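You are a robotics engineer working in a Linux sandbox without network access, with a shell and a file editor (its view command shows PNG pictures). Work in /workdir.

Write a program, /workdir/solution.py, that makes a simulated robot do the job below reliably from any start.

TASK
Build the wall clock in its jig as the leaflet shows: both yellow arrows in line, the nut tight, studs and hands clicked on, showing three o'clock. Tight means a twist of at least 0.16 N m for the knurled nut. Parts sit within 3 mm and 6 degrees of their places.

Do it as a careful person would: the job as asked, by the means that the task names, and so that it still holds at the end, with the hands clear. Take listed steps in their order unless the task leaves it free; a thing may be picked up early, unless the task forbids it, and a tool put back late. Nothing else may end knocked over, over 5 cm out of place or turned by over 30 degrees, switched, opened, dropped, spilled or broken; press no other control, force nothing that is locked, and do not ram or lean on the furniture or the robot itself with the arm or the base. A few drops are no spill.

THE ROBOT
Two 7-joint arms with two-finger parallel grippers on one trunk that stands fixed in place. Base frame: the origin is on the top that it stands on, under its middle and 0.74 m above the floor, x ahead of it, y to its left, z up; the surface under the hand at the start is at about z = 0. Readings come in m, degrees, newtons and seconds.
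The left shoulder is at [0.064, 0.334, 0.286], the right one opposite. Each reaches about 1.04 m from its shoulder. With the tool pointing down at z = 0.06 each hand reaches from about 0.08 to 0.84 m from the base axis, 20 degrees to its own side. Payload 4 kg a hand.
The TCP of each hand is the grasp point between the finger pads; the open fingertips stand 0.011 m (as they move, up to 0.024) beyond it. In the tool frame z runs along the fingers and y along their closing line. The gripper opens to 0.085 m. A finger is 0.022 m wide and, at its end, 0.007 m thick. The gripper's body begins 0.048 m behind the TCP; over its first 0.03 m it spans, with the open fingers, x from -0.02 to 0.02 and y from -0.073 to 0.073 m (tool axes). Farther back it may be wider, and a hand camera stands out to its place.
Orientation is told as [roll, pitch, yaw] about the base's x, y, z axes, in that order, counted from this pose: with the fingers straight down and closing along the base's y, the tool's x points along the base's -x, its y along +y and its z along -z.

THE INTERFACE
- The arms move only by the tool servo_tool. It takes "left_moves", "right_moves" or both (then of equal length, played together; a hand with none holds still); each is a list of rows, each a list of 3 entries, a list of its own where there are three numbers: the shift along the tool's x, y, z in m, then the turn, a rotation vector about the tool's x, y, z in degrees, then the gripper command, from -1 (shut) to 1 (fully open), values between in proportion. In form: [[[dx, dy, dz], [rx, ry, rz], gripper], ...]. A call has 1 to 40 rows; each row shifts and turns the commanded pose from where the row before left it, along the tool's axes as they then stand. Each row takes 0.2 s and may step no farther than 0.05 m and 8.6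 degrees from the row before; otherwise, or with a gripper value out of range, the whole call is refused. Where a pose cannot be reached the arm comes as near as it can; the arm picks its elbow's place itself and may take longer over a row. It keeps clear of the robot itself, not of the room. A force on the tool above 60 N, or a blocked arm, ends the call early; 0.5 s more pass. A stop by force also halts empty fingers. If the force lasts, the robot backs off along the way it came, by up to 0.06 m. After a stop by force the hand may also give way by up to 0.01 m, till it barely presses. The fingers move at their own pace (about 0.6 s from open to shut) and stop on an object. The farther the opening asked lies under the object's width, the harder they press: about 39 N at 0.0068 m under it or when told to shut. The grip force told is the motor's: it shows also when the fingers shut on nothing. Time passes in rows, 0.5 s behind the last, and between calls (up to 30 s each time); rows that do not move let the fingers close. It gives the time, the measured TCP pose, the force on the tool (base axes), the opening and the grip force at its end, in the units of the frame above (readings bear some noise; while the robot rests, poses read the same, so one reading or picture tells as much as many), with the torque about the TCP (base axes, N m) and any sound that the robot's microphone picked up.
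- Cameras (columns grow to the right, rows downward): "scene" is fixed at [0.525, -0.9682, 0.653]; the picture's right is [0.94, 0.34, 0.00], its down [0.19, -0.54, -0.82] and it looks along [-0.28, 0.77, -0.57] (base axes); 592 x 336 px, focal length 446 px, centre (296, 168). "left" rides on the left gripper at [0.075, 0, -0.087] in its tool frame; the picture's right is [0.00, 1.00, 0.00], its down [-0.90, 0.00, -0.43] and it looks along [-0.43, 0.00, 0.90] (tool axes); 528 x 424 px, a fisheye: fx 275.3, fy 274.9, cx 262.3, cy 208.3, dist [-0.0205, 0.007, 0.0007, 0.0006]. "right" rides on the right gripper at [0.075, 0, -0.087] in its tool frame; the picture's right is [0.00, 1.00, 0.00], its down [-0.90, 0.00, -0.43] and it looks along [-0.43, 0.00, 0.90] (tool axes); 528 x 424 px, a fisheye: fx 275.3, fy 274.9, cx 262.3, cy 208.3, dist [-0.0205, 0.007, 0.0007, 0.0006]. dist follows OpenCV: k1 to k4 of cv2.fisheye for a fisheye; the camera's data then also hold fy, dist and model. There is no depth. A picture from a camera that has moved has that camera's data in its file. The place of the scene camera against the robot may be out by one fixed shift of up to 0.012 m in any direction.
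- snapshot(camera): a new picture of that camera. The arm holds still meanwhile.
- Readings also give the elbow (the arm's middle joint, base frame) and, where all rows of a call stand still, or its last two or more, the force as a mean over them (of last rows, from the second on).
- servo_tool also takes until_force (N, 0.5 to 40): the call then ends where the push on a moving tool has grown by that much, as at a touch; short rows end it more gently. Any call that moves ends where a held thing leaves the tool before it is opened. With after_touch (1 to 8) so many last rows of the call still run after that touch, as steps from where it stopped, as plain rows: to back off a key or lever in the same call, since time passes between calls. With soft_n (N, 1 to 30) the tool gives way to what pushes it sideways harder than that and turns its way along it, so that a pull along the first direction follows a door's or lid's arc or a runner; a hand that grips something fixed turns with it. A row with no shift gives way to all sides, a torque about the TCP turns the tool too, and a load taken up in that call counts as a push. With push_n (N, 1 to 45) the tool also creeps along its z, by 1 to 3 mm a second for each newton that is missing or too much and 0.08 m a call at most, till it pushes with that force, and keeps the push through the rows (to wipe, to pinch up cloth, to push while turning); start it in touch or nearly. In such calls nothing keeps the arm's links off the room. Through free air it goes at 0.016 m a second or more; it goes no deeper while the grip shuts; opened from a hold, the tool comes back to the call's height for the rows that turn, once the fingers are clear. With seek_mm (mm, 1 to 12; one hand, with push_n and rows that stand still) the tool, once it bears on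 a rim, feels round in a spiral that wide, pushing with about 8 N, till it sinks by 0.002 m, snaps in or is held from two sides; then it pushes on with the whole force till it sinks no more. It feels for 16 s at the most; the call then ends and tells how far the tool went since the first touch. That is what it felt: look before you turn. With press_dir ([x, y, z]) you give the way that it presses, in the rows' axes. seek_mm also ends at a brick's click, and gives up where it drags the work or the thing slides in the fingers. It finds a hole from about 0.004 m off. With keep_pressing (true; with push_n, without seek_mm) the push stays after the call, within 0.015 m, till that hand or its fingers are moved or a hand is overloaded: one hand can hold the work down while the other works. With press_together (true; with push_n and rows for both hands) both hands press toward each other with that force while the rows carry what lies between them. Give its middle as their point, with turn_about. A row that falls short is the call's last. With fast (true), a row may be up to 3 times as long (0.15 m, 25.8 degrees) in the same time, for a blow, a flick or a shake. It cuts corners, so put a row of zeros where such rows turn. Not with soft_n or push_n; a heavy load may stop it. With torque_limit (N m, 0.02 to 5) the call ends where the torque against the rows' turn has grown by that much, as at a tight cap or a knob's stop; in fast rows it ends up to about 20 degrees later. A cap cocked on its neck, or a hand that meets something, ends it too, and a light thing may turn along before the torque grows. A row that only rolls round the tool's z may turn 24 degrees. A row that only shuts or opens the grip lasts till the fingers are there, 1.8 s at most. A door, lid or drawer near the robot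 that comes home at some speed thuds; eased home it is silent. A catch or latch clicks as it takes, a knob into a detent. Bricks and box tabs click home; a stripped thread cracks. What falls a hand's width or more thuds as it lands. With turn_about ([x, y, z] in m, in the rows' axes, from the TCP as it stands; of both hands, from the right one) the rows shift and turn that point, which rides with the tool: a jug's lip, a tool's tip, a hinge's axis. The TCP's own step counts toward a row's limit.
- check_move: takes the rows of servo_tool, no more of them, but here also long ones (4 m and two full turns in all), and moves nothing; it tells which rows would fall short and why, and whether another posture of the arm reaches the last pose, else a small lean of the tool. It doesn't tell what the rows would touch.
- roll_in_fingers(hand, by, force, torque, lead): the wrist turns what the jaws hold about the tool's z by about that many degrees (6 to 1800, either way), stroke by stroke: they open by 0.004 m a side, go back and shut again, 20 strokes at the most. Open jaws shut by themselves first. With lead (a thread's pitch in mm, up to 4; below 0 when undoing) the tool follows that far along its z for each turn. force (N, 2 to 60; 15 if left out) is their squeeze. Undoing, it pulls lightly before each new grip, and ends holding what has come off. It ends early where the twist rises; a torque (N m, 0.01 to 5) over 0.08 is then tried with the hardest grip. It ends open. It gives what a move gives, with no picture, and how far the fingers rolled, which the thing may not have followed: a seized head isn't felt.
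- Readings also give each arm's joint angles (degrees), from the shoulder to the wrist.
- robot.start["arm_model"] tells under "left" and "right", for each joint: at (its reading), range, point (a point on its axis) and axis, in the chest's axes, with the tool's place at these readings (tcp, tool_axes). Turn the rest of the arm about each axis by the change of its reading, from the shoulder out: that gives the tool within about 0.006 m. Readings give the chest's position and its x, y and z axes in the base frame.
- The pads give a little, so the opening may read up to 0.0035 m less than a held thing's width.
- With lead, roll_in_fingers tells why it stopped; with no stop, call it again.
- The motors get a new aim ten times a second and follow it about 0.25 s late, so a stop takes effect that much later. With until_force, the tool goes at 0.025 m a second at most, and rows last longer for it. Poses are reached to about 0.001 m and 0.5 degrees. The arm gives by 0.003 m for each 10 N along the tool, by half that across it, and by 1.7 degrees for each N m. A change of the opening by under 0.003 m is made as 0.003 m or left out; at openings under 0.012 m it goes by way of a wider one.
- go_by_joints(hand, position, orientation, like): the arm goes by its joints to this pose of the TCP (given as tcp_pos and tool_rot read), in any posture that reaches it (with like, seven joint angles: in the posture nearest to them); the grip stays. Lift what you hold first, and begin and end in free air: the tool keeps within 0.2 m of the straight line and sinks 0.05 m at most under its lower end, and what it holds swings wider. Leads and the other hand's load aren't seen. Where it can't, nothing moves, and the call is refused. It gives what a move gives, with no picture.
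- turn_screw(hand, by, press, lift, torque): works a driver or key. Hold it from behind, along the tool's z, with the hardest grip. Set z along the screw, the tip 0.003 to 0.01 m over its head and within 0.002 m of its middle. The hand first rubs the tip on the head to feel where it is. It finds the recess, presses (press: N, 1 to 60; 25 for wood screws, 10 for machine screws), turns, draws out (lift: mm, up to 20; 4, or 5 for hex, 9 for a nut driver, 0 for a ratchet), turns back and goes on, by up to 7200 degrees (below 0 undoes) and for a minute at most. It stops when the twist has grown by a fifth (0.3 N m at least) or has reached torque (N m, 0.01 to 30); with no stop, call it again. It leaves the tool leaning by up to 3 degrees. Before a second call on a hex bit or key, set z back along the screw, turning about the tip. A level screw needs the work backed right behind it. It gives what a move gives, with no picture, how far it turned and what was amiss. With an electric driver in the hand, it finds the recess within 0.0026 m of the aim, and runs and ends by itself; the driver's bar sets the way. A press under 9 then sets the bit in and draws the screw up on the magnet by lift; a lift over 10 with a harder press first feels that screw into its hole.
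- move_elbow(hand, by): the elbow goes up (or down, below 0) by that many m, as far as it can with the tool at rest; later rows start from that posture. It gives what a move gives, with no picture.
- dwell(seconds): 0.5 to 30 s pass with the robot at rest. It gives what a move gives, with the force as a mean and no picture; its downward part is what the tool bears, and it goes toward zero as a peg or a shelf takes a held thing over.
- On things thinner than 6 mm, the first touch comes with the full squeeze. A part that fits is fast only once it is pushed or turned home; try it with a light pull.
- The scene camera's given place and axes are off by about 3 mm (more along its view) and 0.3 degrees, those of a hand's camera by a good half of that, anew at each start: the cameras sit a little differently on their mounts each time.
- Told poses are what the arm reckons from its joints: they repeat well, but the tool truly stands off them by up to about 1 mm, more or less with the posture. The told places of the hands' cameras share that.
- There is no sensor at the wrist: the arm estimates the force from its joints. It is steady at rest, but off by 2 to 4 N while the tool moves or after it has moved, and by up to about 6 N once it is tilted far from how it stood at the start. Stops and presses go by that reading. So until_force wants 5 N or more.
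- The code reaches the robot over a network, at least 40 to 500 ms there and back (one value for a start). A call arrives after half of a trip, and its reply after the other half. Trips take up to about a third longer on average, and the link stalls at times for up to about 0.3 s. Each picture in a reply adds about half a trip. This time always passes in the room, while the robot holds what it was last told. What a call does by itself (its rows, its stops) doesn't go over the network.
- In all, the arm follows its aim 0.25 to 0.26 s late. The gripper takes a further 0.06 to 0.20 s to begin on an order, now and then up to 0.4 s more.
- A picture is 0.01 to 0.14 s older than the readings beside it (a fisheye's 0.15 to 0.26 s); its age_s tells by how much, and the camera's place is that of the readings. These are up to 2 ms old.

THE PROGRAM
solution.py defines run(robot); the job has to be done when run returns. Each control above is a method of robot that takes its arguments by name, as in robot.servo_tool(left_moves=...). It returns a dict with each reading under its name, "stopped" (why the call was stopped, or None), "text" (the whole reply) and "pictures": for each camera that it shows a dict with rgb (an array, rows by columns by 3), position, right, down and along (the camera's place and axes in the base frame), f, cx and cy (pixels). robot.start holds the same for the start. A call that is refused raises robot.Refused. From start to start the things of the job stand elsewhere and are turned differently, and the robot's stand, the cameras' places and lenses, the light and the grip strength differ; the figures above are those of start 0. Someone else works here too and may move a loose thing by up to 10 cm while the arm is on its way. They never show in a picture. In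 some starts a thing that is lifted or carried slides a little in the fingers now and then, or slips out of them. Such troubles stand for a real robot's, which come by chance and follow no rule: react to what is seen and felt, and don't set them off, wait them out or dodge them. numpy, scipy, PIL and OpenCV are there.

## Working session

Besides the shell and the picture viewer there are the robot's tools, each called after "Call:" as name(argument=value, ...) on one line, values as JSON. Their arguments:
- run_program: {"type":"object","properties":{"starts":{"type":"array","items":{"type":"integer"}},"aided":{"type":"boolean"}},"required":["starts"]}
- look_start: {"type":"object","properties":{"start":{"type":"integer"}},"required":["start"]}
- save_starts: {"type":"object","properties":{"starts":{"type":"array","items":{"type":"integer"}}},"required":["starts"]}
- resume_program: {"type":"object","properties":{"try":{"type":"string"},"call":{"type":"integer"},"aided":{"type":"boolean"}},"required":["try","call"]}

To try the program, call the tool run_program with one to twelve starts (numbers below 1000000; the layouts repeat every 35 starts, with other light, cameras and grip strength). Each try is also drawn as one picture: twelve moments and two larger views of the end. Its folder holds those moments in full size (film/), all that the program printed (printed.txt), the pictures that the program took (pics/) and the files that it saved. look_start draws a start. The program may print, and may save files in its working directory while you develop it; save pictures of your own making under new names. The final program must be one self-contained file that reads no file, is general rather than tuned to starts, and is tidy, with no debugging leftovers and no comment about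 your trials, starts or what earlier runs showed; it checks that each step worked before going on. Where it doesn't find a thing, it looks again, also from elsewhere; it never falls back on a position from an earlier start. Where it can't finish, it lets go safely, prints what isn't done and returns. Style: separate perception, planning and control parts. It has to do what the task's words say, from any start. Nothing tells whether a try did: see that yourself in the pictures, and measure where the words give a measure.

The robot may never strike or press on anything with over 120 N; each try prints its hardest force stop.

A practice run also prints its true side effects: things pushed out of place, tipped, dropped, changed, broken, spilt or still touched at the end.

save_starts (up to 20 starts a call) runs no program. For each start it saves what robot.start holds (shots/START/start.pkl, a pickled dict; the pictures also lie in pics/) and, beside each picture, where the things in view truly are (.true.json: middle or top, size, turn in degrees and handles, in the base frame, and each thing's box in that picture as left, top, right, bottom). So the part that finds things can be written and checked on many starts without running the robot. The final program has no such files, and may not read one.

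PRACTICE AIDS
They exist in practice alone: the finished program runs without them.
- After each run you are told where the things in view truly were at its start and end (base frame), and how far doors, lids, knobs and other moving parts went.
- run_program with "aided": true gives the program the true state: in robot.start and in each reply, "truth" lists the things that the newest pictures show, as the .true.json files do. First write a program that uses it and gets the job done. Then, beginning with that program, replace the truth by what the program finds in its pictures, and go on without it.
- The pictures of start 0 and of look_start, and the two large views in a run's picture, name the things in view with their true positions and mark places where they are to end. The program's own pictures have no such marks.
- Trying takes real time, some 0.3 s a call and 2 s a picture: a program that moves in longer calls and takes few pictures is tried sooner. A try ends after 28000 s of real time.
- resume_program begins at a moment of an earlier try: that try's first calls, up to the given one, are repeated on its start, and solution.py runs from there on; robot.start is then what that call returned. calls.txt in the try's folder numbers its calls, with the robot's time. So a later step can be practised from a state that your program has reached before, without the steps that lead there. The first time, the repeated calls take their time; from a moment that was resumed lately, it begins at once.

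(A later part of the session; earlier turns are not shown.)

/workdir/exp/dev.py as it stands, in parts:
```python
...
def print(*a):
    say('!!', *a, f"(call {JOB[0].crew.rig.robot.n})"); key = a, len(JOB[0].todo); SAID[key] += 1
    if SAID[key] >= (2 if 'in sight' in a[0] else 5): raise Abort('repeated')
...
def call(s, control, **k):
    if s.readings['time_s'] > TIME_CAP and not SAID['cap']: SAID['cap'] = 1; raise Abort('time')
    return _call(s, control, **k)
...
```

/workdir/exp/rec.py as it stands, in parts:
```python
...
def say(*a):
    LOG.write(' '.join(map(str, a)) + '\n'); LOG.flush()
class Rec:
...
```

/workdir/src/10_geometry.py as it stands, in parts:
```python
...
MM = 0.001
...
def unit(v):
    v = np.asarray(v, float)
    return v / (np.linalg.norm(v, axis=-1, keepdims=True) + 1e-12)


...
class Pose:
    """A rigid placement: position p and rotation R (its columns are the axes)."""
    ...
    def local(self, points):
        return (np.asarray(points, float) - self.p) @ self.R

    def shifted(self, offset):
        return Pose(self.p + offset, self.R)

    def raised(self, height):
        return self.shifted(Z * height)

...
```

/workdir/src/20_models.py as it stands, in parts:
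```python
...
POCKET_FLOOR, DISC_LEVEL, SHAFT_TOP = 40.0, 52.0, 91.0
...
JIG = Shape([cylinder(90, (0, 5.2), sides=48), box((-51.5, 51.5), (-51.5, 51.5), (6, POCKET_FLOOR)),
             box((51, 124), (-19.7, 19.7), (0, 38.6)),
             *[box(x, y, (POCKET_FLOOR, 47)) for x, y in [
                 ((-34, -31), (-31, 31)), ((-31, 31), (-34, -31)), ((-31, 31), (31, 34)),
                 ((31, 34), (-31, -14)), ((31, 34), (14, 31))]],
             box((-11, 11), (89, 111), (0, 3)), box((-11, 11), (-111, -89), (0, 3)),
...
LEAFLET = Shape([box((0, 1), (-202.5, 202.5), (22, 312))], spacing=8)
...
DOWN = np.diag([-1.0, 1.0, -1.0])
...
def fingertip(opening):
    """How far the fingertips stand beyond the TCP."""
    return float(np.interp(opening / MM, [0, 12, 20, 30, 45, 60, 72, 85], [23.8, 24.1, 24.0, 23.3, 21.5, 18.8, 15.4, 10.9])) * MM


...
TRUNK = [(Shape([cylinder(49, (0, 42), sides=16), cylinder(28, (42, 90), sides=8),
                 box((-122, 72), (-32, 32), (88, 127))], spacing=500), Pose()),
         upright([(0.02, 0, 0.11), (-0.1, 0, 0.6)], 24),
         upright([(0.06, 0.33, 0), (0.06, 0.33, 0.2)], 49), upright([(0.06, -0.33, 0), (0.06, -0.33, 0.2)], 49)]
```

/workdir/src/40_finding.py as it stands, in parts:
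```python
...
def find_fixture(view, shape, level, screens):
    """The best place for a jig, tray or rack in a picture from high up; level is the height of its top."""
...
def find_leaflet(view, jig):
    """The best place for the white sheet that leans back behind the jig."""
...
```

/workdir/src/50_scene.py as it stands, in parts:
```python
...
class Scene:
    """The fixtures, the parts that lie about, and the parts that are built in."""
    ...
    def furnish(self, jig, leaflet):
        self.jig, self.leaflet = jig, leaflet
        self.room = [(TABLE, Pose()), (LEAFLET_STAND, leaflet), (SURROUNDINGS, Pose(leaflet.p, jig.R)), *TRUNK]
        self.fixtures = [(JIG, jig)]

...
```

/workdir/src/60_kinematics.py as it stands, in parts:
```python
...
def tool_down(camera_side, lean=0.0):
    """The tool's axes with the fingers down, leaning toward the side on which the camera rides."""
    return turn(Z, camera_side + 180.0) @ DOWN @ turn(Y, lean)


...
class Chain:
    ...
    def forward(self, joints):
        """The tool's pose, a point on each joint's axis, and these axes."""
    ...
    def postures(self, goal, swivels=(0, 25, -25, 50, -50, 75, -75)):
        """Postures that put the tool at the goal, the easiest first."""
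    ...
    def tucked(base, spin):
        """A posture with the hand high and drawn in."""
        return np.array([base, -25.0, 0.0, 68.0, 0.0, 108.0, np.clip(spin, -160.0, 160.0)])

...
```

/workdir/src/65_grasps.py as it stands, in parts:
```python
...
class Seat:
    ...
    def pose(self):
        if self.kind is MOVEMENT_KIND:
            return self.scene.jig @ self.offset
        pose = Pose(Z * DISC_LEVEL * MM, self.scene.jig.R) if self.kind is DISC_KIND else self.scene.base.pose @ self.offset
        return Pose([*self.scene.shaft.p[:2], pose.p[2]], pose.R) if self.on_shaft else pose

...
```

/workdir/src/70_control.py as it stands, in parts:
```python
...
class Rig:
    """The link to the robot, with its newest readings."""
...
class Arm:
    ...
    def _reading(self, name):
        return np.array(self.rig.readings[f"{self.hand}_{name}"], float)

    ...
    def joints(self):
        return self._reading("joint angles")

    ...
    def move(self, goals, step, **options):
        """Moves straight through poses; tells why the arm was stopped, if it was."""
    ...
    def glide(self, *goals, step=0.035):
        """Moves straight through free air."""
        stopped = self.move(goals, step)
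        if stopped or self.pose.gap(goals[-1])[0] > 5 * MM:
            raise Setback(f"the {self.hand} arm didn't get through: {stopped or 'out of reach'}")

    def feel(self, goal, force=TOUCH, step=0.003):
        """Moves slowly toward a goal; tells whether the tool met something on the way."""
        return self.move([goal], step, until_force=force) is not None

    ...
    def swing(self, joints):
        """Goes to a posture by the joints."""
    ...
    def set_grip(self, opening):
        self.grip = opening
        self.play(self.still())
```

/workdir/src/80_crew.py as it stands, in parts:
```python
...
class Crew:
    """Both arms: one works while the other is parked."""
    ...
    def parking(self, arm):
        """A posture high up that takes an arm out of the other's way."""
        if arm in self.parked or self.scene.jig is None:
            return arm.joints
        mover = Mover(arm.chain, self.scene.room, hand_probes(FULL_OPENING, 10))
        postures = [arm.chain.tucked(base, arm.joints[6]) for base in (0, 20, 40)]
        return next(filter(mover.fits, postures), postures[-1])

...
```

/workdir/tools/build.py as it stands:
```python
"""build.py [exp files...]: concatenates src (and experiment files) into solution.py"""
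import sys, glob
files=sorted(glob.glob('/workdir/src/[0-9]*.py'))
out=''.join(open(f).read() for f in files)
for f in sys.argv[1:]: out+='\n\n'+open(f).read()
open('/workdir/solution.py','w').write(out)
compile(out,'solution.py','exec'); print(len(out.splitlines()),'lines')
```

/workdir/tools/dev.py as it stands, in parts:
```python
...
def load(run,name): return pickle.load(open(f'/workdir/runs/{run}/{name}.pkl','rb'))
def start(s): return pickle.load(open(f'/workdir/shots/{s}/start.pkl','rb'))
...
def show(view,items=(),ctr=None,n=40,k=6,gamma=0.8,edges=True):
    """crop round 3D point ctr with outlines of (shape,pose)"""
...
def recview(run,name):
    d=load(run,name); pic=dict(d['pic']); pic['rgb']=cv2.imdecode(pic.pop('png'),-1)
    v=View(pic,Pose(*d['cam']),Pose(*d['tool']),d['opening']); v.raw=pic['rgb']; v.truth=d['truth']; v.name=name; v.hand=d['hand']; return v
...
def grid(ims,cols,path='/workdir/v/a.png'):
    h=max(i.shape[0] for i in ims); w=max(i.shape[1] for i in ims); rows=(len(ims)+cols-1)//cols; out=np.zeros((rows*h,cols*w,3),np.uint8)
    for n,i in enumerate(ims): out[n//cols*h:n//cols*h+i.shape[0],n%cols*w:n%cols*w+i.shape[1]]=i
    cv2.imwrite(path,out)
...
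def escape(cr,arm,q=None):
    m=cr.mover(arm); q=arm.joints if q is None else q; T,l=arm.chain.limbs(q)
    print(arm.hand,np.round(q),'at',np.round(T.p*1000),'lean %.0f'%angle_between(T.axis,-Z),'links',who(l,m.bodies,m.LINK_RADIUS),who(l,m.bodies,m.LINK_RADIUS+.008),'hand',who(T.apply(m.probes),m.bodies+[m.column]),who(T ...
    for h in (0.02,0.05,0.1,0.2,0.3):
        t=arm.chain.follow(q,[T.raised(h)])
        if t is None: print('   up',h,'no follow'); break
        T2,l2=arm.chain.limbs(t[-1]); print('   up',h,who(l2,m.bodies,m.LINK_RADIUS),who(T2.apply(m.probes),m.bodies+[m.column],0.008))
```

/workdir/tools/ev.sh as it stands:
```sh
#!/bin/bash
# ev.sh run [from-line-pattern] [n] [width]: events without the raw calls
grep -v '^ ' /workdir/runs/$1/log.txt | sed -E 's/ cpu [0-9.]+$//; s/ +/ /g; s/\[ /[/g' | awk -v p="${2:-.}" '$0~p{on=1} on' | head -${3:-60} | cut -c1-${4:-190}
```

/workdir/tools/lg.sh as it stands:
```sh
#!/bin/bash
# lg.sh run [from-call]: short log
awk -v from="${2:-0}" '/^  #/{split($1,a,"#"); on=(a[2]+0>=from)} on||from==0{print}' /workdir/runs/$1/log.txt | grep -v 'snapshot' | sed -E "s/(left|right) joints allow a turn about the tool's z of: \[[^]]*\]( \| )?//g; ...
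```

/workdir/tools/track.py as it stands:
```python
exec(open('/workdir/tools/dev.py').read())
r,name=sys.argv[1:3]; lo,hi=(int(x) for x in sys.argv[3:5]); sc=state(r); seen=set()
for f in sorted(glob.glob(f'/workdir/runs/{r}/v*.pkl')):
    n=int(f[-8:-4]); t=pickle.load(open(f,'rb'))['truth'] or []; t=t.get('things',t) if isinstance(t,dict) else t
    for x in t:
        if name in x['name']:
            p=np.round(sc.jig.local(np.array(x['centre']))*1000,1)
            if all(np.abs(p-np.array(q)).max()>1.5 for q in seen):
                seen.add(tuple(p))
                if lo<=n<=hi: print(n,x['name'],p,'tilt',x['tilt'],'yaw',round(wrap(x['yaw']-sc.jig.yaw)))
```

```bash
cd /workdir && tools/ev.sh 026_start11 "== steel" 22 170; python3 tools/track.py 026_start11 steel 0 900; tools/lg.sh 026_start11 308 200 | head -7;  grep -n "WASHER_KINDS =\|^STEEL\b\|^TRAY\|^RUBBER\b" -A3 src/20_models.py | head -40
```

```text
== steel washer t=532 call 284
> move steel washer@[-113.6 -195.3 15. ] tilt 38 yaw 166.6 tr 0.68 -> rest None left cost 0.7 slant 50 spare 6.0 w 22.8
> confirm v0290 True steel washer@[-113.2 -195.6 15. ] tilt 38 yaw 166.8 tr 0.68
== steel washer t=562 call 299
> stock ['v0302', 'v0305'] at [-89.7 -330.7 4.9]: ['stee 1.00'] steel washer@[-90.5 -329.8 0.2] tilt 0 yaw 160.9 tr 0.78; white stud@[-98.1 -283.8 6.1] tilt 90 yaw -177.2
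> search steel washer missing 0 spared 0
> move steel washer@[-90.5 -329.8 0.2] tilt 0 yaw 160.9 tr 0.78 -> steel washer left cost 3.2 slant 0 spare 6.0 w 22.8
> confirm v0309 True steel washer@[-90.3 -329.7 0.2] tilt 0 yaw 161.7 tr 0.78
!! Setback: the fingers missed the steel washer. (call 314)
== steel washer t=591 call 315
> stock ['v0318', 'v0321'] at [-90.3 -329.7 1. ]: ['stee 0.78'] steel washer@[-90.2 -330.5 0.2] tilt 0 yaw 167.7 tr 0.72; white stud@[-97.9 -284.5 6.1] tilt 90 yaw -179.8
> search steel washer missing 0 spared 0
> move steel washer@[-90.2 -330.5 0.2] tilt 0 yaw 167.7 tr 0.72 -> steel washer left cost 3.2 slant 0 spare 6.0 w 22.8
> confirm v0325 True steel washer@[-90.4 -329.9 0.2] tilt 0 yaw -177.0 tr 0.72
!! Setback: the fingers missed the steel washer. (call 330)
== steel washer t=615 call 331
> stock ['v0334', 'v0337'] at [-90.4 -329.9 1. ]: ['stee 0.72'] steel washer@[-89.8 -329.9 0.2] tilt 0 yaw -158.3 tr 0.62; white stud@[-97.6 -284.2 6.1] tilt 90 yaw -177.
> search steel washer missing 0 spared 0
> move steel washer@[-89.8 -329.9 0.2] tilt 0 yaw -158.3 tr 0.62 -> steel washer left cost 3.1 slant 0 spare 6.0 w 22.8
> confirm v0341 True steel washer@[-89.6 -330. 0.2] tilt 0 yaw -142.9 tr 0.62
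!! Setback: the fingers missed the steel washer. (call 346)
== steel washer t=639 call 347
3 steel washer [-113.9 -194.7   15.1] tilt 33 yaw -91
302 steel washer [ -89.  -329.8    1.2] tilt 0 yaw -94
 #308 dwell {'seconds': 0.5} t=575.6 
> confirm v0309 True steel washer@[ -90.3 -329.7 0.2] tilt 0 yaw 161.7 tr 0.78 cpu 0.1
 #310 {} t=576.8 l n=1 p=[ 147.8 -149.6 69.7] r=[0.0, 0.1, 161.2] F=[0.1, 0.4, 0.9] w=0.0353 g=0.1 
 #311 {'until_force': 8.0} t=580.8 l n=17 p=[ 148.4 -150.3 22.3] r=[0.1, 0.1, 161.2] F=[0.5, 1.9, 5.2] w=0.0353 g=0.1 
 #312 {} t=586.5 l n=1 p=[ 148.5 -150.6 24.6] r=[0.2, 0.2, 161.2] F=[-0.1, 1.9, 8.4] w=0.0195 g=0.5 
 #313 {} t=588.1 l n=1 p=[ 148.4 -150.5 24.6] r=[0.1, 0.1, 161.1] F=[-0.5, 0.3, -0.9] w=0.0344 g=0.1 
 #314 {} t=589.5 l n=3 p=[ 148.4 -150.2 65.8] r=[0.1, 0.1, 161.1] F=[-1.2, 0.9, -0.9] w=0.0344 g=0.0 
27:TRAY = Shape([box((-65, 65), (-75, 75), (0, 8)), box((-8, 58), (-2, 6), (8, 18)),
28-              *[cylinder(8, (8, 18), spot, sides=16) for spot in WASHER_PEGS],
29-              *[cylinder(4, (18, 24), spot, sides=12) for spot in WASHER_PEGS],
30-              *[cylinder(5, (8, 18), spot, sides=12) for spot in HAND_PEGS]], spacing=3)
--
145:STUD_KINDS, HAND_KINDS, WASHER_KINDS = [GOLD_KIND, WHITE_KIND], [MINUTE_KIND, HOUR_KIND], [RUBBER_KIND, STEEL_KIND]
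146-SMALL_KINDS = [MOVEMENT_KIND, *HAND_KINDS, NUT_KIND, *WASHER_KINDS, *STUD_KINDS]
147-
148-# The robot's hand, in its tool frame.
```

```bash
cd /workdir && cat > /tmp/r5.py <<'EOF'
exec(open('/workdir/tools/dev.py').read())
for f in sorted(glob.glob('/workdir/src/[7-9]*.py')): exec(compile(open(f).read(),f,'exec'))
v=recview('026_start5','v0005'); jig=find_fixture(v,JIG,POCKET_FLOOR*MM,TRUNK); lf=find_leaflet(v,jig.pose); print(jig.score,jig.pose.p,jig.pose.yaw,lf.score,np.round(jig.pose.local(lf.pose.p)*1000))
sc=Scene(); sc.furnish(jig.pose,lf.pose)
class R: start=dict(start(5))
cr=Crew(Rig(R),sc)
for a,q in ((cr.left,[61,39,1,84,-1,57,-110]),(cr.right,[2,-25,0,68,1,108,-139])):
    q=np.array(q,float); T=a.chain.forward(q)[0]; cr.rig.readings.update({a.hand+'_joint angles':q,a.hand+'_tcp_pos':T.p,a.hand+'_tool_rot':Rotation.from_matrix(T.R@DOWN).as_euler('xyz',degrees=True)})
print(cr.parking(cr.left)); escape(cr,cr.left); escape(cr,cr.left,cr.parking(cr.left))
grid([show(v,[(JIG,jig.pose),(LEAFLET,lf.pose)],k=2)],1)
EOF
python3 /tmp/r5.py; sed -n '/^SURROUNDINGS/,/^$/p;/^UNSEEN/,/^$/p;/^TRUNK/,/^$/p' src/20_models.py; tools/ev.sh 026_start4 "== movement" 30 170
```

```text
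0.6881808095218577 [ 0.32138817 -0.13139146 -0.00008108] 45.18024184836783 0.941729802258588 [195. -92.   0.]
[  40.  -25.    0.   68.    0.  108. -110.]
left [  61.   39.    1.   84.   -1.   57. -110.] at [ 319. -131.  132.] lean 0 links [] [] hand [] []
   up 0.02 [] []
   up 0.05 [] []
   up 0.1 [] []
   up 0.2 [] []
   up 0.3 [] []
left [  40.  -25.    0.   68.    0.  108. -110.] at [202. 209. 626.] lean 29 links ['SURROUNDINGS'] ['SURROUNDINGS'] hand [] []
   up 0.02 ['SURROUNDINGS'] []
   up 0.05 no follow
SURROUNDINGS = Shape([box((222, 900), (-2000, 2000), (0, 2000)), box((-2000, 2000), (735, 1500), (0, 2000))],
                     spacing=5000)
UNSEEN = Shape([box((200, 2000), (-2000, 2000), (0, 300))], spacing=5000)
UNSEEN = Shape([box((200, 2000), (-2000, 2000), (0, 300))], spacing=5000)


TRUNK = [(Shape([cylinder(49, (0, 42), sides=16), cylinder(28, (42, 90), sides=8),
                 box((-122, 72), (-32, 32), (88, 127))], spacing=500), Pose()),
         upright([(0.02, 0, 0.11), (-0.1, 0, 0.6)], 24),
         upright([(0.06, 0.33, 0), (0.06, 0.33, 0.2)], 49), upright([(0.06, -0.33, 0), (0.06, -0.33, 0.2)], 49)]
== movement t=380 call 227
> move movement@[-123.1 124.7 -1.2] tilt 0 yaw 105.4 tr 0.64 -> movement left cost 1.3 slant 0 spare 6.0 w 55.6
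> confirm v0231 True movement@[-123. 125.3 -1.2] tilt 0 yaw 105.9 tr 0.64
!! Setback: the left arm didn't get through: stopped in row 8 (left hand): the held thing left the tool; the commanded pose is now the measured one. (call 236)
== movement t=398 call 238
> stock ['v0241', 'v0244'] at [-76.2 88.8 13.6]: ['move 1.00'] movement@[-105.6 103.2 -1.2] tilt 0 yaw -175.3 tr 0.52
> search movement missing 0 spared 0
> move movement@[-105.6 103.2 -1.2] tilt 0 yaw -175.3 tr 0.52 -> movement left cost 1.7 slant 0 spare 6.0 w 55.6
> confirm v0248 True movement@[-105.4 103.7 -1.2] tilt 0 yaw -175.2 tr 0.52
> load v0256 movement score 0.47 shift [-0.3 0. 0.3] turn [0.3 0.1 0.1]
> load v0273 movement score 0.47 shift [-0.1 -0. 0.1] turn [0.1 -0.2 0. ]
> load v0290 movement score 0.47 shift [-0.2 -0. -0. ] turn [0. -0.3 0.1]
!! Setback: the movement doesn't go onto its seat. (call 305)
== movement t=502 call 311
> stock ['v0314', 'v0317'] at [-127.9 113. 6.8]: ['move 1.00'] movement@[-136.7 112.2 -1.1] tilt 0 yaw -74.7 tr 0.57
> search movement missing 0 spared 0
> move movement@[-136.7 112.2 -1.1] tilt 0 yaw -74.7 tr 0.57 -> movement left cost 0.8 slant 0 spare 6.0 w 55.6
> confirm v0321 True movement@[-136.2 112.2 -1.2] tilt 0 yaw -75.0 tr 0.57
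> load v0328 movement score 0.57 shift [-0.2 0.2 0.3] turn [-0.2 0.7 -0.1]
> onseat ['v0334'] movement score 0.57 off [-0.1 -1.5 0.3] yaw 0.3
== rubber washer t=533 call 334
> move rubber washer@[-99.8 -145. 17.9] tilt 0 yaw -91.1 tr 0.79 -> rubber washer left cost 0.7 slant 0 spare 6.0 w 26.0
> confirm v0338 True rubber washer@[-99.7 -145. 17.9] tilt 0 yaw 92.5 tr 0.79
> load v0345 rubber washer score 0.73 shift [-0.9 0.2 0. ] turn [-5. 1.3 0.5]
> refit v0345 True movement@[0.2 -0.1 40. ] tilt 0 yaw 0.3 tr 1.00
> refit v0351 True movement@[-0.7 -0.8 40. ] tilt 0 yaw 0.3 tr 1.00
> onseat ['v0351'] rubber washer score 0.74 off [-0.1 0.6 0.7] yaw -0.1
> finish rubber washer@[-0.8 -0.2 56.7] tilt 0 yaw 81.3 tr 1.00
> refit v0355 True movement@[-0.3 0.2 40. ] tilt 0 yaw 0.3 tr 1.00
== disc t=566 call 358
```

View /workdir/v/a.png

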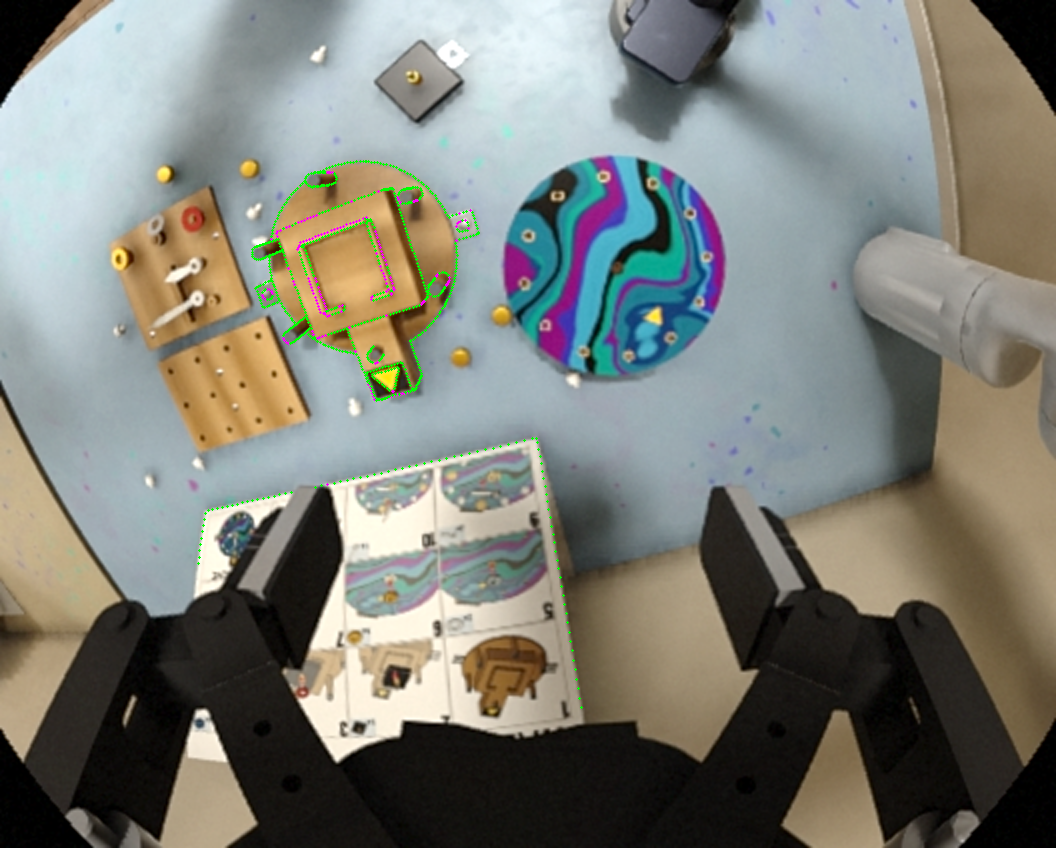

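```bash
cd /workdir && tools/lg.sh 026_start4 255 150 | head -22; python3 tools/track.py 026_start4 movement 0 340; sed -n '/^SURROUNDINGS/,+1p' src/20_models.py; grep -B3 "^SURROUNDINGS" src/20_models.py; python3 - <<'EOF'
import glob,pickle,numpy as np
for d in sorted(glob.glob('/workdir/runs/02[3-6]_*')):
    fs=sorted(glob.glob(d+'/state*.pkl'))
    if fs:
        s=pickle.load(open(fs[0],'rb')); print(d.split('/')[-1],np.round(s['jig'][0][:2]*1000),np.round((s['leaflet'][0]-s['jig'][0])@s['jig'][1]*1000)[:2],end='; ')
EOF
```

```text
 #255 dwell {'seconds': 0.5} t=429.8 
> load v0256 movement score 0.47 shift [-0.3 0. 0.3] turn [0.3 0.1 0.1]
 #257 {} t=431.2 l n=3 p=[ 323.3 -128.9 80.6] r=[0.3, -0.5, -44.8] F=[0.0, 0.4, -0.9] w=0.056 g=28.6 
 #258 {'until_force': 6.0} t=432.9 l n=9 p=[ 323.9 -128.8 73.9] r=[0.3, -0.5, -44.8] F=[-0.8, 0.3, 1.2] w=0.056 g=28.9 STOP6
 #259 {} t=434.1 l n=3 p=[ 323.4 -127.8 75.7] r=[0.3, -0.5, -45.3] F=[-0.1, 0.4, -0.8] w=0.056 g=28.9 
 #260 {'until_force': 6.0} t=435.5 l n=6 p=[ 323.5 -128.1 73.7] r=[0.3, -0.5, -45.3] F=[-1.7, -0.6, 0.5] w=0.056 g=28.7 STOP4
 #261 {} t=436.7 l n=3 p=[ 324.2 -129.3 75.4] r=[0.0, 0.0, -44.8] F=[-1.2, -1.0, -1.8] w=0.056 g=28.8 
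 #262 {'until_force': 6.0} t=438.0 l n=6 p=[ 324.5 -129.6 74. ] r=[0.0, -0.1, -44.8] F=[-1.4, -1.1, 0.2] w=0.056 g=29.1 STOP3
 #263 {} t=439.2 l n=3 p=[ 324.8 -128. 75.9] r=[0.3, -0.4, -45.2] F=[-1.6, -0.5, -0.9] w=0.056 g=28.7 
 #264 {'until_force': 6.0} t=440.8 l n=6 p=[ 324.5 -128.2 73.6] r=[0.2, -0.4, -45.1] F=[-1.3, -0.4, -0.2] w=0.056 g=28.4 STOP5
 #265 {} t=442.0 l n=3 p=[ 322.8 -129. 75.6] r=[0.2, -0.3, -45.1] F=[0.3, -0.5, -1.2] w=0.056 g=29.0 
 #266 {'until_force': 6.0} t=443.4 l n=6 p=[ 323.3 -129.5 73.8] r=[0.2, -0.3, -45.1] F=[-0.5, 0.8, -0.5] w=0.056 g=28.7 STOP4
 #267 {} t=444.6 l n=3 p=[ 322.8 -127.3 75.6] r=[0.2, -0.3, -45.1] F=[-3.1, -0.7, -2.2] w=0.056 g=29.1 
 #268 {'until_force': 6.0} t=445.9 l n=6 p=[ 323. -126.6 74. ] r=[0.2, -0.3, -45.1] F=[-0.2, -1.3, -0.7] w=0.056 g=28.8 STOP3
 #269 {} t=447.1 l n=3 p=[ 324.8 -129.9 75.9] r=[0.2, -0.3, -45.1] F=[-0.1, -1.5, -1.3] w=0.056 g=28.5 
 #270 {'until_force': 6.0} t=448.4 l n=6 p=[ 325.1 -130.2 73.7] r=[0.2, -0.3, -45.1] F=[-2.1, -0.6, 0.9] w=0.056 g=28.5 STOP4
 #271 {} t=449.5 l n=1 p=[ 323.9 -128.4 103.9] r=[0.6, -0.1, -45.0] F=[-1.1, 0.8, -3.5] w=0.056 g=28.5 
 #272 dwell {'seconds': 0.5} t=450.8 
> load v0273 movement score 0.47 shift [-0.1 -0. 0.1] turn [ 0.1 -0.2 0. ]
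 #274 {} t=452.4 l n=3 p=[ 323.4 -127.9 80.3] r=[0.6, -0.1, -45.1] F=[-0.8, -2.1, -0.9] w=0.056 g=28.2 
 #275 {'until_force': 6.0} t=454.3 l n=8 p=[ 323.3 -129.2 73.6] r=[0.4, -0.5, -45.0] F=[-0.4, 1.3, 0.3] w=0.056 g=29.1 STOP6
 #276 {} t=455.5 l n=3 p=[ 323. -127.2 75.5] r=[0.1, -0.2, -45.0] F=[-0.9, -0.9, -1.1] w=0.056 g=28.4 
3 clock movement [-125.6  133.1   26. ] tilt 0 yaw 16
241 clock movement [-105.7  111.9   26. ] tilt 0 yaw 5
256 clock movement [ -0.2  -8.9 102. ] tilt 0 yaw -180
314 clock movement [-134.7  102.7   26. ] tilt 0 yaw -165
328 clock movement [  9.   -1.1 102. ] tilt 0 yaw -90
334 clock movement [ 9. -1. 66.] tilt 0 yaw -90
SURROUNDINGS = Shape([box((222, 900), (-2000, 2000), (0, 2000)), box((-2000, 2000), (735, 1500), (0, 2000))],
                     spacing=5000)
# Room that the arms keep out of: the table, the leaflet's stand, and all behind it or far beside it.
TABLE = Shape([box((-2000, 2000), (-2000, 2000), (-100, 0))], spacing=5000)
LEAFLET_STAND = Shape([box((-3, 200), (-210, 210), (18, 320))], spacing=5000)
SURROUNDINGS = Shape([box((222, 900), (-2000, 2000), (0, 2000)), box((-2000, 2000), (735, 1500), (0, 2000))],
023_start0 [ 324. -129.] [177.  42.]; 023_start2 [288. -94.] [190.   8.]; 023_start7 [ 324. -128.] [186.   7.]; 023_start9 [238. 180.] [191.  -3.]; 025_start0 [ 324. -129.] [177.  42.]; 025_start1 [ 324. -129.] [189.  10.]; 025_start12 [289. -93.] [190.  23.]; 025_start16 [ 325. -128.] [192.  12.]; 025_start18 [ 324. -129.] [185.  16.]; 025_start2 [288. -94.] [190.   8.]; 025_start23 [ 323. -129.] [178.   6.]; 025_start6 [ 324. -129.] [192.  52.]; 025_start7 [ 324. -128.] [185.   7.]; 025_start9 [238. 180.] [191.  -3.]; 026_start0 [ 324. -129.] [176.  42.]; 026_start1 [ 324. -129.] [189.   9.]; 026_start10 [ 324. -129.] [188.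  83.]; 026_start11 [238. 180.] [187.  -8.]; 026_start14 [288. -93.] [194.   0.]; 026_start20 [ 324. -129.] [202.  42.]; 026_start4 [ 324. -129.] [195.  39.]; 
```

```bash
cd /workdir && for d in runs/02[3-6]_*; do grep -av '^ ' $d/log.txt | awk -v d=$d '/^> move/{m=$3" "$4; n++} /left the tool|slipped|has slid/{print d, "pick", n, m, substr($0,length($0)-10)}' | sed 's/@.*(call/ (call/'; done; for d in runs/02[5-6]_*; do grep -a '^> load' $d/log.txt | sed -E 's/\[ */[/g; s/ +/ /g' | awk -v d=$d '{s=$0; sub(/.*shift \[/,"",s); sub(/\].*/,"",s); split(s,a," "); if (a[3]>1.8) print d,$0}'; done | cut -c1-130
cat > exp/g2.py <<'EOF'
def run(robot):
    rec = Rec(robot); rig = Rig(rec); sc = Scene(); cr = Crew(rig, sc); R, L = cr.right, cr.left
    def things(t): return t.get('things', t) if isinstance(t, dict) else t
    def where(name):
        rig.call('snapshot', camera='scene'); t = [t for t in things(rec.last_truth) if name in t['name']]
        if not t: rig.call('snapshot', camera='right'); t = [t for t in things(rec.last_truth) if name in t['name']]
        return np.array(t[0]['centre'])
    L.swing(L.chain.tucked(0, L.joints[6]))
    c = where('steel'); A = tool_down(135); T = Pose(c + Z * 0.019, A); R.swing(next(R.chain.postures(T.raised(0.08)))); R.set_grip(0.035); R.glide(T.raised(0.03)); R.feel(T); R.set_grip(0.0198); R.glide(T.raised(0.06))
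    spot = np.array([0.25, -0.42, 0.0]); T = Pose(spot + Z * 0.0234, A); R.glide(T.raised(0.08), T.raised(0.01)); R.feel(T); R.set_grip(0.035); R.glide(T.raised(0.05))
    for lean, sink, clench, pre in ((0, 1.0, 21.8, 27), (0, 0.0, 21.8, 27), (0, 3.5, 21.8, 27), (0, 7, 21.0, 27), (20, 1.5, 21.5, 27), (20, 3.5, 19.8, 27), (45, 2, 21.0, 27), (0, 1.0, 22.3, 26), (0, 7, 0, 27), (10, 5, 21.8, 27)):
        c = where('steel') * [1, 1, 0]; A = tool_down(135, lean); tip = fingertip(pre * MM) - 0.6 * MM
        low = min((-1, 1), key=lambda s: (s * A[:, 0])[2]); corner = A[:, 2] * tip + (low * A[:, 0] * 0.011 if lean else 0)
        inward = unit(-low * A[:, 0] * [1, 1, 0]) * (0.002 if lean < 30 else 0.0005) if lean else 0
        T = Pose(c - corner - inward, A); R.set_grip(pre * MM); R.glide(T.raised(0.03), T.raised(0.006)); R.move([T.raised(-sink * MM)], MM); f0 = R._reading('wrist_force')[2]; z0 = R.pose.p[2] - T.p[2]
        R.set_grip(clench * MM); a = R.opening, float(R._reading('gripper_force')), R._reading('wrist_force')[2], R.pose.p[2] - T.p[2]
        R.move([T.raised(0.03)], 0.005); say('TRY', lean, sink, clench, 'F0 %.1f z0 %.1f' % (f0, z0 * 1000), 'w %.1f g %.1f F %.1f z %.1f' % (a[0] * 1000, a[1], a[2], a[3] * 1000), 'lifted w %.1f g %.1f' % (R.opening * 1000, R._reading('gripper_force')), 'washer z %.1f' % (where('steel')[2] * 1000))
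        R.move([T.raised(0.001)], 0.005); R.set_grip(0.035); R.glide(T.raised(0.06))
EOF
python3 tools/build.py exp/rec.py exp/g2.py
```

```text
runs/023_start2 pick 3 movement (call 204)
runs/023_start2 pick 9 gold stud (call 414)
runs/023_start2 pick 12 gold stud (call 466)
runs/023_start7 pick 4 rubber washer (call 262)
runs/025_start12 pick 5 steel washer (call 555)
runs/025_start23 pick 4 movement (call 280)
runs/025_start23 pick 8 steel washer (call 435)
runs/026_start14 pick 1 white stud (call 164)
runs/026_start20 pick 1 movement (call 173)
runs/026_start20 pick 2 movement (call 190)
runs/026_start4 pick 1 movement (call 236)
runs/026_start0 > load v0456 white stud score 0.03 shift [-0.6 -0.4 3.9] turn [-0.1 0.1 -0.8]
runs/026_start4 > load v0550 white stud score 0.27 shift [-1.5 0.1 3.9] turn [0. 1.1 -0. ]
2854 lines
```

Call:
run_program(starts=[10], aided=true)

```text
start 10: the program crashed; ended at 28 s after 9 calls; force stops 0; side effects: pc washer is still touched; picture: runs/028_start10/film.png
truly, at the start (base frame, m): clock movement middle [0.16, -0.218, 0.026], turned 143.0 degrees; rubber washer middle [0.356, -0.302, 0.019], turned -45.0 degrees; poured disc middle [0.214, 0.066, 0.057], turned -20.0 degrees; steel washer middle [0.392, -0.339, 0.019], turned -45.0 degrees; knurled nut middle [0.473, -0.348, 0.012], turned 46.0 degrees; hour hand middle [0.414, -0.303, 0.022], turned -51.0 degrees; minute hand middle [0.444, -0.257, 0.019], turned -137.0 degrees; gold hour stud middle [0.239, -0.238, 0.008], turned 163.0 degrees; white hour stud middle [0.446, -0.123, 0.006], turned 46.0 degrees; white hour stud middle [0.347, -0.027, 0.006], turned 76.0 degrees; gold hour stud middle [0.232, -0.385, 0.008], turned -46.0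 degrees; white hour stud middle [0.529, -0.358, 0.006], turned 128.0 degrees; white hour stud middle [0.443, -0.076, 0.006], turned -118.0 degrees; gold hour stud middle [0.29, -0.252, 0.008], turned -42.0 degrees; white hour stud middle [0.621, -0.338, 0.006], turned -168.0 degrees; white hour stud middle [0.479, -0.056, 0.006], turned -150.0 degrees
truly, at the end (base frame, m): clock movement middle [0.16, -0.218, 0.026], turned 143.0 degrees; rubber washer middle [0.356, -0.302, 0.019], turned -45.0 degrees; poured disc middle [0.214, 0.066, 0.057], turned -20.0 degrees; steel washer middle [0.25, -0.42, 0.069], turned -45.0 degrees; knurled nut middle [0.473, -0.348, 0.012], turned 46.0 degrees; hour hand middle [0.414, -0.303, 0.022], turned -51.0 degrees; minute hand middle [0.444, -0.257, 0.019], turned -137.0 degrees; gold hour stud middle [0.239, -0.238, 0.008], turned 163.0 degrees; white hour stud middle [0.446, -0.123, 0.006], turned 46.0 degrees; white hour stud middle [0.347, -0.027, 0.006], turned 76.0 degrees; gold hour stud middle [0.232, -0.385, 0.008], turned -46.0 degrees; white hour stud middle [0.529, -0.358, 0.006], turned 128.0 degrees; white hour stud middle [0.443, -0.076, 0.006], turned -118.0 degrees; gold hour stud middle [0.29, -0.252, 0.008], turned -42.0 degrees; white hour stud middle [0.621, -0.338, 0.006], turned -168.0 degrees; white hour stud middle [0.479, -0.056, 0.006], turned -150.0 degrees
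Traceback (most recent call last):
  File "solution.py", line 2846, in run
    spot = np.array([0.25, -0.42, 0.0]); T = Pose(spot + Z * 0.0234, A); R.glide(T.raised(0.08), T.raised(0.01)); R.feel(T); R.set_grip(0.035); R.glide(T.raised(0.05))
                                                                         ~~~~~~~^^^^^^^^^^^^^^^^^^^^^^^^^^^^^^^^
  File "solution.py", line 2028, in glide
    raise Setback(f"the {self.hand} arm didn't get through: {stopped or 'out of reach'}")
<run_path>.Setback: the right arm didn't get through: out of reach
```

```bash
cd /workdir && grep -a "TRY\|REFUSED" runs/028_start10/log.txt | sed -E 's/ +/ /g'; cat runs/028_start10/printed.txt | tail
```

```text
  File "<frozen runpy>", line 203, in _run_module_as_main
  File "<frozen runpy>", line 88, in _run_code
  File "solution.py", line 2846, in run
    spot = np.array([0.25, -0.42, 0.0]); T = Pose(spot + Z * 0.0234, A); R.glide(T.raised(0.08), T.raised(0.01)); R.feel(T); R.set_grip(0.035); R.glide(T.raised(0.05))
                                                                         ~~~~~~~^^^^^^^^^^^^^^^^^^^^^^^^^^^^^^^^
  File "solution.py", line 2028, in glide
    raise Setback(f"the {self.hand} arm didn't get through: {stopped or 'out of reach'}")
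<run_path>.Setback: the right arm didn't get through: out of reach
```

```bash
cd /workdir && sed -i 's/\[0.25, -0.42, 0.0\]/[0.44, -0.49, 0.0]/' exp/g2.py && python3 tools/build.py exp/rec.py exp/g2.py
```

```text
2854 lines
```

Call:
run_program(starts=[10], aided=true)

```text
start 10: the program crashed; ended at 136 s after 104 calls; force stops 0; side effects: none; picture: runs/029_start10/film.png
truly, at the start (base frame, m): clock movement middle [0.16, -0.218, 0.026], turned 143.0 degrees; rubber washer middle [0.356, -0.302, 0.019], turned -45.0 degrees; poured disc middle [0.214, 0.066, 0.057], turned -20.0 degrees; steel washer middle [0.392, -0.339, 0.019], turned -45.0 degrees; knurled nut middle [0.473, -0.348, 0.012], turned 46.0 degrees; hour hand middle [0.414, -0.303, 0.022], turned -51.0 degrees; minute hand middle [0.444, -0.257, 0.019], turned -137.0 degrees; gold hour stud middle [0.239, -0.238, 0.008], turned 163.0 degrees; white hour stud middle [0.446, -0.123, 0.006], turned 46.0 degrees; white hour stud middle [0.347, -0.027, 0.006], turned 76.0 degrees; gold hour stud middle [0.232, -0.385, 0.008], turned -46.0 degrees; white hour stud middle [0.529, -0.358, 0.006], turned 128.0 degrees; white hour stud middle [0.443, -0.076, 0.006], turned -118.0 degrees; gold hour stud middle [0.29, -0.252, 0.008], turned -42.0 degrees; white hour stud middle [0.621, -0.338, 0.006], turned -168.0 degrees; white hour stud middle [0.479, -0.056, 0.006], turned -150.0 degrees
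truly, at the end (base frame, m): 
Traceback (most recent call last):
  File "solution.py", line 2848, in run
    c = where('steel') * [1, 1, 0]; A = tool_down(135, lean); tip = fingertip(pre * MM) - 0.6 * MM
        ~~~~~^^^^^^^^^
  File "solution.py", line 2843, in where
    return np.array(t[0]['centre'])
                    ~^^^
IndexError: list index out of range
```

```bash
cd /workdir && grep -a "TRY\|REFUSED" runs/029_start10/log.txt | sed -E 's/ +/ /g'
```

```text
TRY 0 1.0 21.8 F0 5.6 z0 1.0 w 20.0 g 1.9 F 9.5 z 2.6 lifted w 22.7 g 0.0 washer z 1.0
TRY 0 0.0 21.8 F0 3.1 z0 1.1 w 22.4 g 0.1 F 2.9 z 1.9 lifted w 22.0 g 0.1 washer z 1.0
TRY 0 3.5 21.8 F0 9.6 z0 1.0 w 19.6 g 2.9 F 12.5 z 2.4 lifted w 21.2 g 0.1 washer z 1.0
TRY 0 7 21.0 F0 17.9 z0 0.5 w 19.2 g 8.5 F 19.4 z 1.8 lifted w 21.2 g 0.1 washer z 1.0
TRY 20 1.5 21.5 F0 6.9 z0 0.8 w 20.8 g 6.6 F 7.1 z 1.0 lifted w 20.8 g 6.7 washer z 29.0
TRY 20 3.5 19.8 F0 11.1 z0 0.7 w 21.2 g 2.4 F 10.8 z 1.0 lifted w 20.0 g 0.0 washer z 1.0
TRY 45 2 21.0 F0 3.8 z0 0.5 w 21.2 g 6.5 F 4.4 z 0.7 lifted w 21.2 g 6.4 washer z 27.0
TRY 0 1.0 22.3 F0 5.4 z0 0.9 w 20.0 g 3.1 F 7.3 z 1.8 lifted w 22.7 g 0.1 washer z 1.0
TRY 0 7 0 F0 18.9 z0 0.8 w 2.0 g 4.4 F 21.7 z 2.6 lifted w 0.0 g 18.6 washer z 1.0
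```

```bash
cd /workdir && python3 - <<'EOF'
s=open('exp/g2.py').read(); i=s.index('    for lean, sink')
s=s[:i]+'''    for lean, inward, clench in itertools.product((28, 45, 12), (1.0, -1.0, 3.0), (21.2, 19.8)):
        c = where('steel') * [1, 1, 0]; A = tool_down(135, lean); tip = fingertip(22.8 * MM)
        low = min((-1, 1), key=lambda s: (s * A[:, 0])[2]); corner = A[:, 2] * tip + low * A[:, 0] * 0.011
        T = Pose(c - corner - unit(-low * A[:, 0] * [1, 1, 0]) * inward * MM, A); R.glide(T.raised(0.03), T.raised(0.004)); hit = R.feel(T.raised(-5 * MM), 6.0, 1.5 * MM); f0 = R._reading('wrist_force')[2]; z0 = R.pose.p[2] - T.p[2]
        R.set_grip(clench * MM); a = R.opening, float(R._reading('gripper_force')), R._reading('wrist_force')[2], R.pose.p[2] - T.p[2]
        R.move([T.raised(0.05), T.raised(0.05).shifted(X * 0.07), T.raised(0.05)], 0.035); say('TRY', lean, inward, clench, hit, 'F0 %.1f z0 %.1f' % (f0, z0 * 1000), 'w %.1f g %.1f F %.1f z %.1f' % (a[0] * 1000, a[1], a[2], a[3] * 1000), 'lifted w %.1f g %.1f' % (R.opening * 1000, R._reading('gripper_force')))
        R.move([T.raised(0.001)], 0.015); R.set_grip(0.035); R.glide(T.raised(0.06))
'''
open('exp/g2.py','w').write(s)
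EOF
python3 tools/build.py exp/rec.py exp/g2.py
```

```text
2853 lines
```

Call:
run_program(starts=[10], aided=true)

```text
start 10: the program ran to its end; ended at 228 s after 156 calls; force stops 0; side effects: none; picture: runs/030_start10/film.png
truly, at the start (base frame, m): clock movement middle [0.16, -0.218, 0.026], turned 143.0 degrees; rubber washer middle [0.356, -0.302, 0.019], turned -45.0 degrees; poured disc middle [0.214, 0.066, 0.057], turned -20.0 degrees; steel washer middle [0.392, -0.339, 0.019], turned -45.0 degrees; knurled nut middle [0.473, -0.348, 0.012], turned 46.0 degrees; hour hand middle [0.414, -0.303, 0.022], turned -51.0 degrees; minute hand middle [0.444, -0.257, 0.019], turned -137.0 degrees; gold hour stud middle [0.239, -0.238, 0.008], turned 163.0 degrees; white hour stud middle [0.446, -0.123, 0.006], turned 46.0 degrees; white hour stud middle [0.347, -0.027, 0.006], turned 76.0 degrees; gold hour stud middle [0.232, -0.385, 0.008], turned -46.0 degrees; white hour stud middle [0.529, -0.358, 0.006], turned 128.0 degrees; white hour stud middle [0.443, -0.076, 0.006], turned -118.0 degrees; gold hour stud middle [0.29, -0.252, 0.008], turned -42.0 degrees; white hour stud middle [0.621, -0.338, 0.006], turned -168.0 degrees; white hour stud middle [0.479, -0.056, 0.006], turned -150.0 degrees
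truly, at the end (base frame, m): clock movement middle [0.16, -0.218, 0.026], turned 143.0 degrees; rubber washer middle [0.356, -0.302, 0.019], turned -45.0 degrees; poured disc middle [0.214, 0.066, 0.057], turned -20.0 degrees; steel washer middle [0.41, -0.455, 0.001], turned 168.0 degrees; knurled nut middle [0.473, -0.348, 0.012], turned 46.0 degrees; hour hand middle [0.414, -0.303, 0.022], turned -51.0 degrees; minute hand middle [0.444, -0.257, 0.019], turned -137.0 degrees; gold hour stud middle [0.239, -0.238, 0.008], turned 163.0 degrees; white hour stud middle [0.446, -0.123, 0.006], turned 46.0 degrees; white hour stud middle [0.347, -0.027, 0.006], turned 76.0 degrees; gold hour stud middle [0.232, -0.385, 0.008], turned -46.0 degrees; white hour stud middle [0.529, -0.358, 0.006], turned 128.0 degrees; white hour stud middle [0.443, -0.076, 0.006], turned -118.0 degrees; gold hour stud middle [0.29, -0.252, 0.008], turned -42.0 degrees; white hour stud middle [0.621, -0.338, 0.006], turned -168.0 degrees; white hour stud middle [0.479, -0.056, 0.006], turned -150.0 degrees
```

```bash
cd /workdir && grep -a "TRY\|REFUSED" runs/030_start10/log.txt | sed -E 's/ +/ /g'
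```

```text
TRY 28 1.0 21.2 True F0 0.5 z0 -0.4 w 22.0 g 1.2 F 2.4 z 0.3 lifted w 20.8 g 0.2
TRY 28 1.0 19.8 True F0 1.3 z0 -0.6 w 20.8 g 0.8 F 3.1 z 0.6 lifted w 20.0 g 0.1
TRY 28 -1.0 21.2 True F0 0.4 z0 -0.5 w 21.6 g 0.0 F 1.5 z 0.1 lifted w 21.6 g 0.1
TRY 28 -1.0 19.8 True F0 1.2 z0 -0.7 w 19.6 g 0.1 F 5.8 z 1.2 lifted w 19.6 g 0.1
TRY 28 3.0 21.2 True F0 0.0 z0 -0.8 w 21.6 g 0.0 F 3.1 z 0.3 lifted w 22.0 g 0.0
TRY 28 3.0 19.8 True F0 -0.5 z0 -0.5 w 20.4 g 1.0 F 1.4 z 0.3 lifted w 20.0 g 0.0
TRY 45 1.0 21.2 True F0 0.0 z0 -0.3 w 21.2 g 0.0 F 2.9 z 0.3 lifted w 21.6 g 0.0
TRY 45 1.0 19.8 True F0 -0.3 z0 -0.6 w 19.6 g 0.7 F 2.5 z 0.3 lifted w 19.6 g 0.0
TRY 45 -1.0 21.2 True F0 0.9 z0 -0.5 w 21.6 g 0.0 F 2.5 z 1.2 lifted w 21.6 g 0.1
TRY 45 -1.0 19.8 True F0 1.5 z0 -0.2 w 21.2 g 22.2 F 3.4 z 0.2 lifted w 20.0 g 0.1
TRY 45 3.0 21.2 True F0 -0.8 z0 -0.5 w 17.2 g 0.1 F 0.8 z 0.4 lifted w 21.2 g 0.0
TRY 45 3.0 19.8 True F0 0.2 z0 -0.3 w 20.4 g 0.1 F 2.9 z 0.2 lifted w 20.4 g 0.1
TRY 12 1.0 21.2 True F0 0.9 z0 -0.6 w 22.0 g 0.8 F 2.6 z 0.4 lifted w 21.6 g 0.1
TRY 12 1.0 19.8 True F0 1.9 z0 -0.6 w 20.0 g 0.0 F 1.2 z 1.6 lifted w 20.0 g 0.0
TRY 12 -1.0 21.2 True F0 0.0 z0 -0.6 w 22.0 g 1.4 F 2.4 z 0.2 lifted w 21.2 g 0.2
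TRY 12 -1.0 19.8 True F0 0.7 z0 -0.7 w 20.0 g 0.0 F 4.5 z 1.0 lifted w 19.6 g 0.1
TRY 12 3.0 21.2 True F0 0.6 z0 -0.8 w 21.2 g 0.0 F 4.4 z 0.4 lifted w 21.2 g 0.1
TRY 12 3.0 19.8 True F0 -0.1 z0 -0.4 w 20.0 g 0.1 F 5.1 z 1.3 lifted w 20.0 g 0.2
```

```bash
cd /workdir && python3 - <<'EOF'
s=open('exp/g2.py').read(); i=s.index('    for lean, inward')
s=s[:i]+'''    for sink, lean, clench in itertools.product((1.5, 3.0, 5.0), (28, 45, 20), (21.5, 20.7)):
        c = where('steel') * [1, 1, 0]; A = tool_down(135, lean); tip = fingertip(22.8 * MM); inward = 1.0
        low = min((-1, 1), key=lambda s: (s * A[:, 0])[2]); corner = A[:, 2] * tip + low * A[:, 0] * 0.011
        T = Pose(c - corner - unit(-low * A[:, 0] * [1, 1, 0]) * inward * MM, A); R.set_grip(0.027); R.glide(T.raised(0.03), T.raised(0.005)); R.move([T.raised(-sink * MM)], MM); f0 = R._reading('wrist_force')[2]; z0 = R.pose.p[2] - T.p[2]
        R.set_grip(clench * MM); a = R.opening, float(R._reading('gripper_force')), R._reading('wrist_force')[2], R.pose.p[2] - T.p[2]
        R.move([T.raised(0.012)], 0.002); b = R.opening * 1000, R._reading('gripper_force')
        R.move([T.raised(0.05), T.raised(0.05).shifted(X * 0.07), T.raised(0.05)], 0.035); say('TRY', sink, lean, clench, 'F0 %.1f z0 %.1f' % (f0, z0 * 1000), 'w %.1f g %.1f F %.1f z %.1f' % (a[0] * 1000, a[1], a[2], a[3] * 1000), 'lifted w %.1f g %.1f' % b, 'shaken w %.1f g %.1f' % (R.opening * 1000, R._reading('gripper_force')))
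        R.move([T.raised(0.001)], 0.015); R.set_grip(0.035); R.glide(T.raised(0.06))
'''
open('exp/g2.py','w').write(s)
EOF
python3 tools/build.py exp/rec.py exp/g2.py
```

```text
2854 lines
```

Call:
run_program(starts=[10], aided=true)

```text
start 10: the program ran to its end; ended at 281 s after 192 calls; force stops 0; side effects: none; picture: runs/031_start10/film.png
truly, at the start (base frame, m): clock movement middle [0.16, -0.218, 0.026], turned 143.0 degrees; rubber washer middle [0.356, -0.302, 0.019], turned -45.0 degrees; poured disc middle [0.214, 0.066, 0.057], turned -20.0 degrees; steel washer middle [0.392, -0.339, 0.019], turned -45.0 degrees; knurled nut middle [0.473, -0.348, 0.012], turned 46.0 degrees; hour hand middle [0.414, -0.303, 0.022], turned -51.0 degrees; minute hand middle [0.444, -0.257, 0.019], turned -137.0 degrees; gold hour stud middle [0.239, -0.238, 0.008], turned 163.0 degrees; white hour stud middle [0.446, -0.123, 0.006], turned 46.0 degrees; white hour stud middle [0.347, -0.027, 0.006], turned 76.0 degrees; gold hour stud middle [0.232, -0.385, 0.008], turned -46.0 degrees; white hour stud middle [0.529, -0.358, 0.006], turned 128.0 degrees; white hour stud middle [0.443, -0.076, 0.006], turned -118.0 degrees; gold hour stud middle [0.29, -0.252, 0.008], turned -42.0 degrees; white hour stud middle [0.621, -0.338, 0.006], turned -168.0 degrees; white hour stud middle [0.479, -0.056, 0.006], turned -150.0 degrees
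truly, at the end (base frame, m): clock movement middle [0.16, -0.218, 0.026], turned 143.0 degrees; rubber washer middle [0.356, -0.302, 0.019], turned -45.0 degrees; poured disc middle [0.214, 0.066, 0.057], turned -20.0 degrees; steel washer middle [0.398, -0.467, 0.001], turned -41.0 degrees; knurled nut middle [0.473, -0.348, 0.012], turned 46.0 degrees; hour hand middle [0.414, -0.303, 0.022], turned -51.0 degrees; minute hand middle [0.444, -0.257, 0.019], turned -137.0 degrees; gold hour stud middle [0.239, -0.238, 0.008], turned 163.0 degrees; white hour stud middle [0.446, -0.123, 0.006], turned 46.0 degrees; white hour stud middle [0.347, -0.027, 0.006], turned 76.0 degrees; gold hour stud middle [0.232, -0.385, 0.008], turned -46.0 degrees; white hour stud middle [0.529, -0.358, 0.006], turned 128.0 degrees; white hour stud middle [0.443, -0.076, 0.006], turned -118.0 degrees; gold hour stud middle [0.29, -0.252, 0.008], turned -42.0 degrees; white hour stud middle [0.621, -0.338, 0.006], turned -168.0 degrees; white hour stud middle [0.479, -0.056, 0.006], turned -150.0 degrees
```

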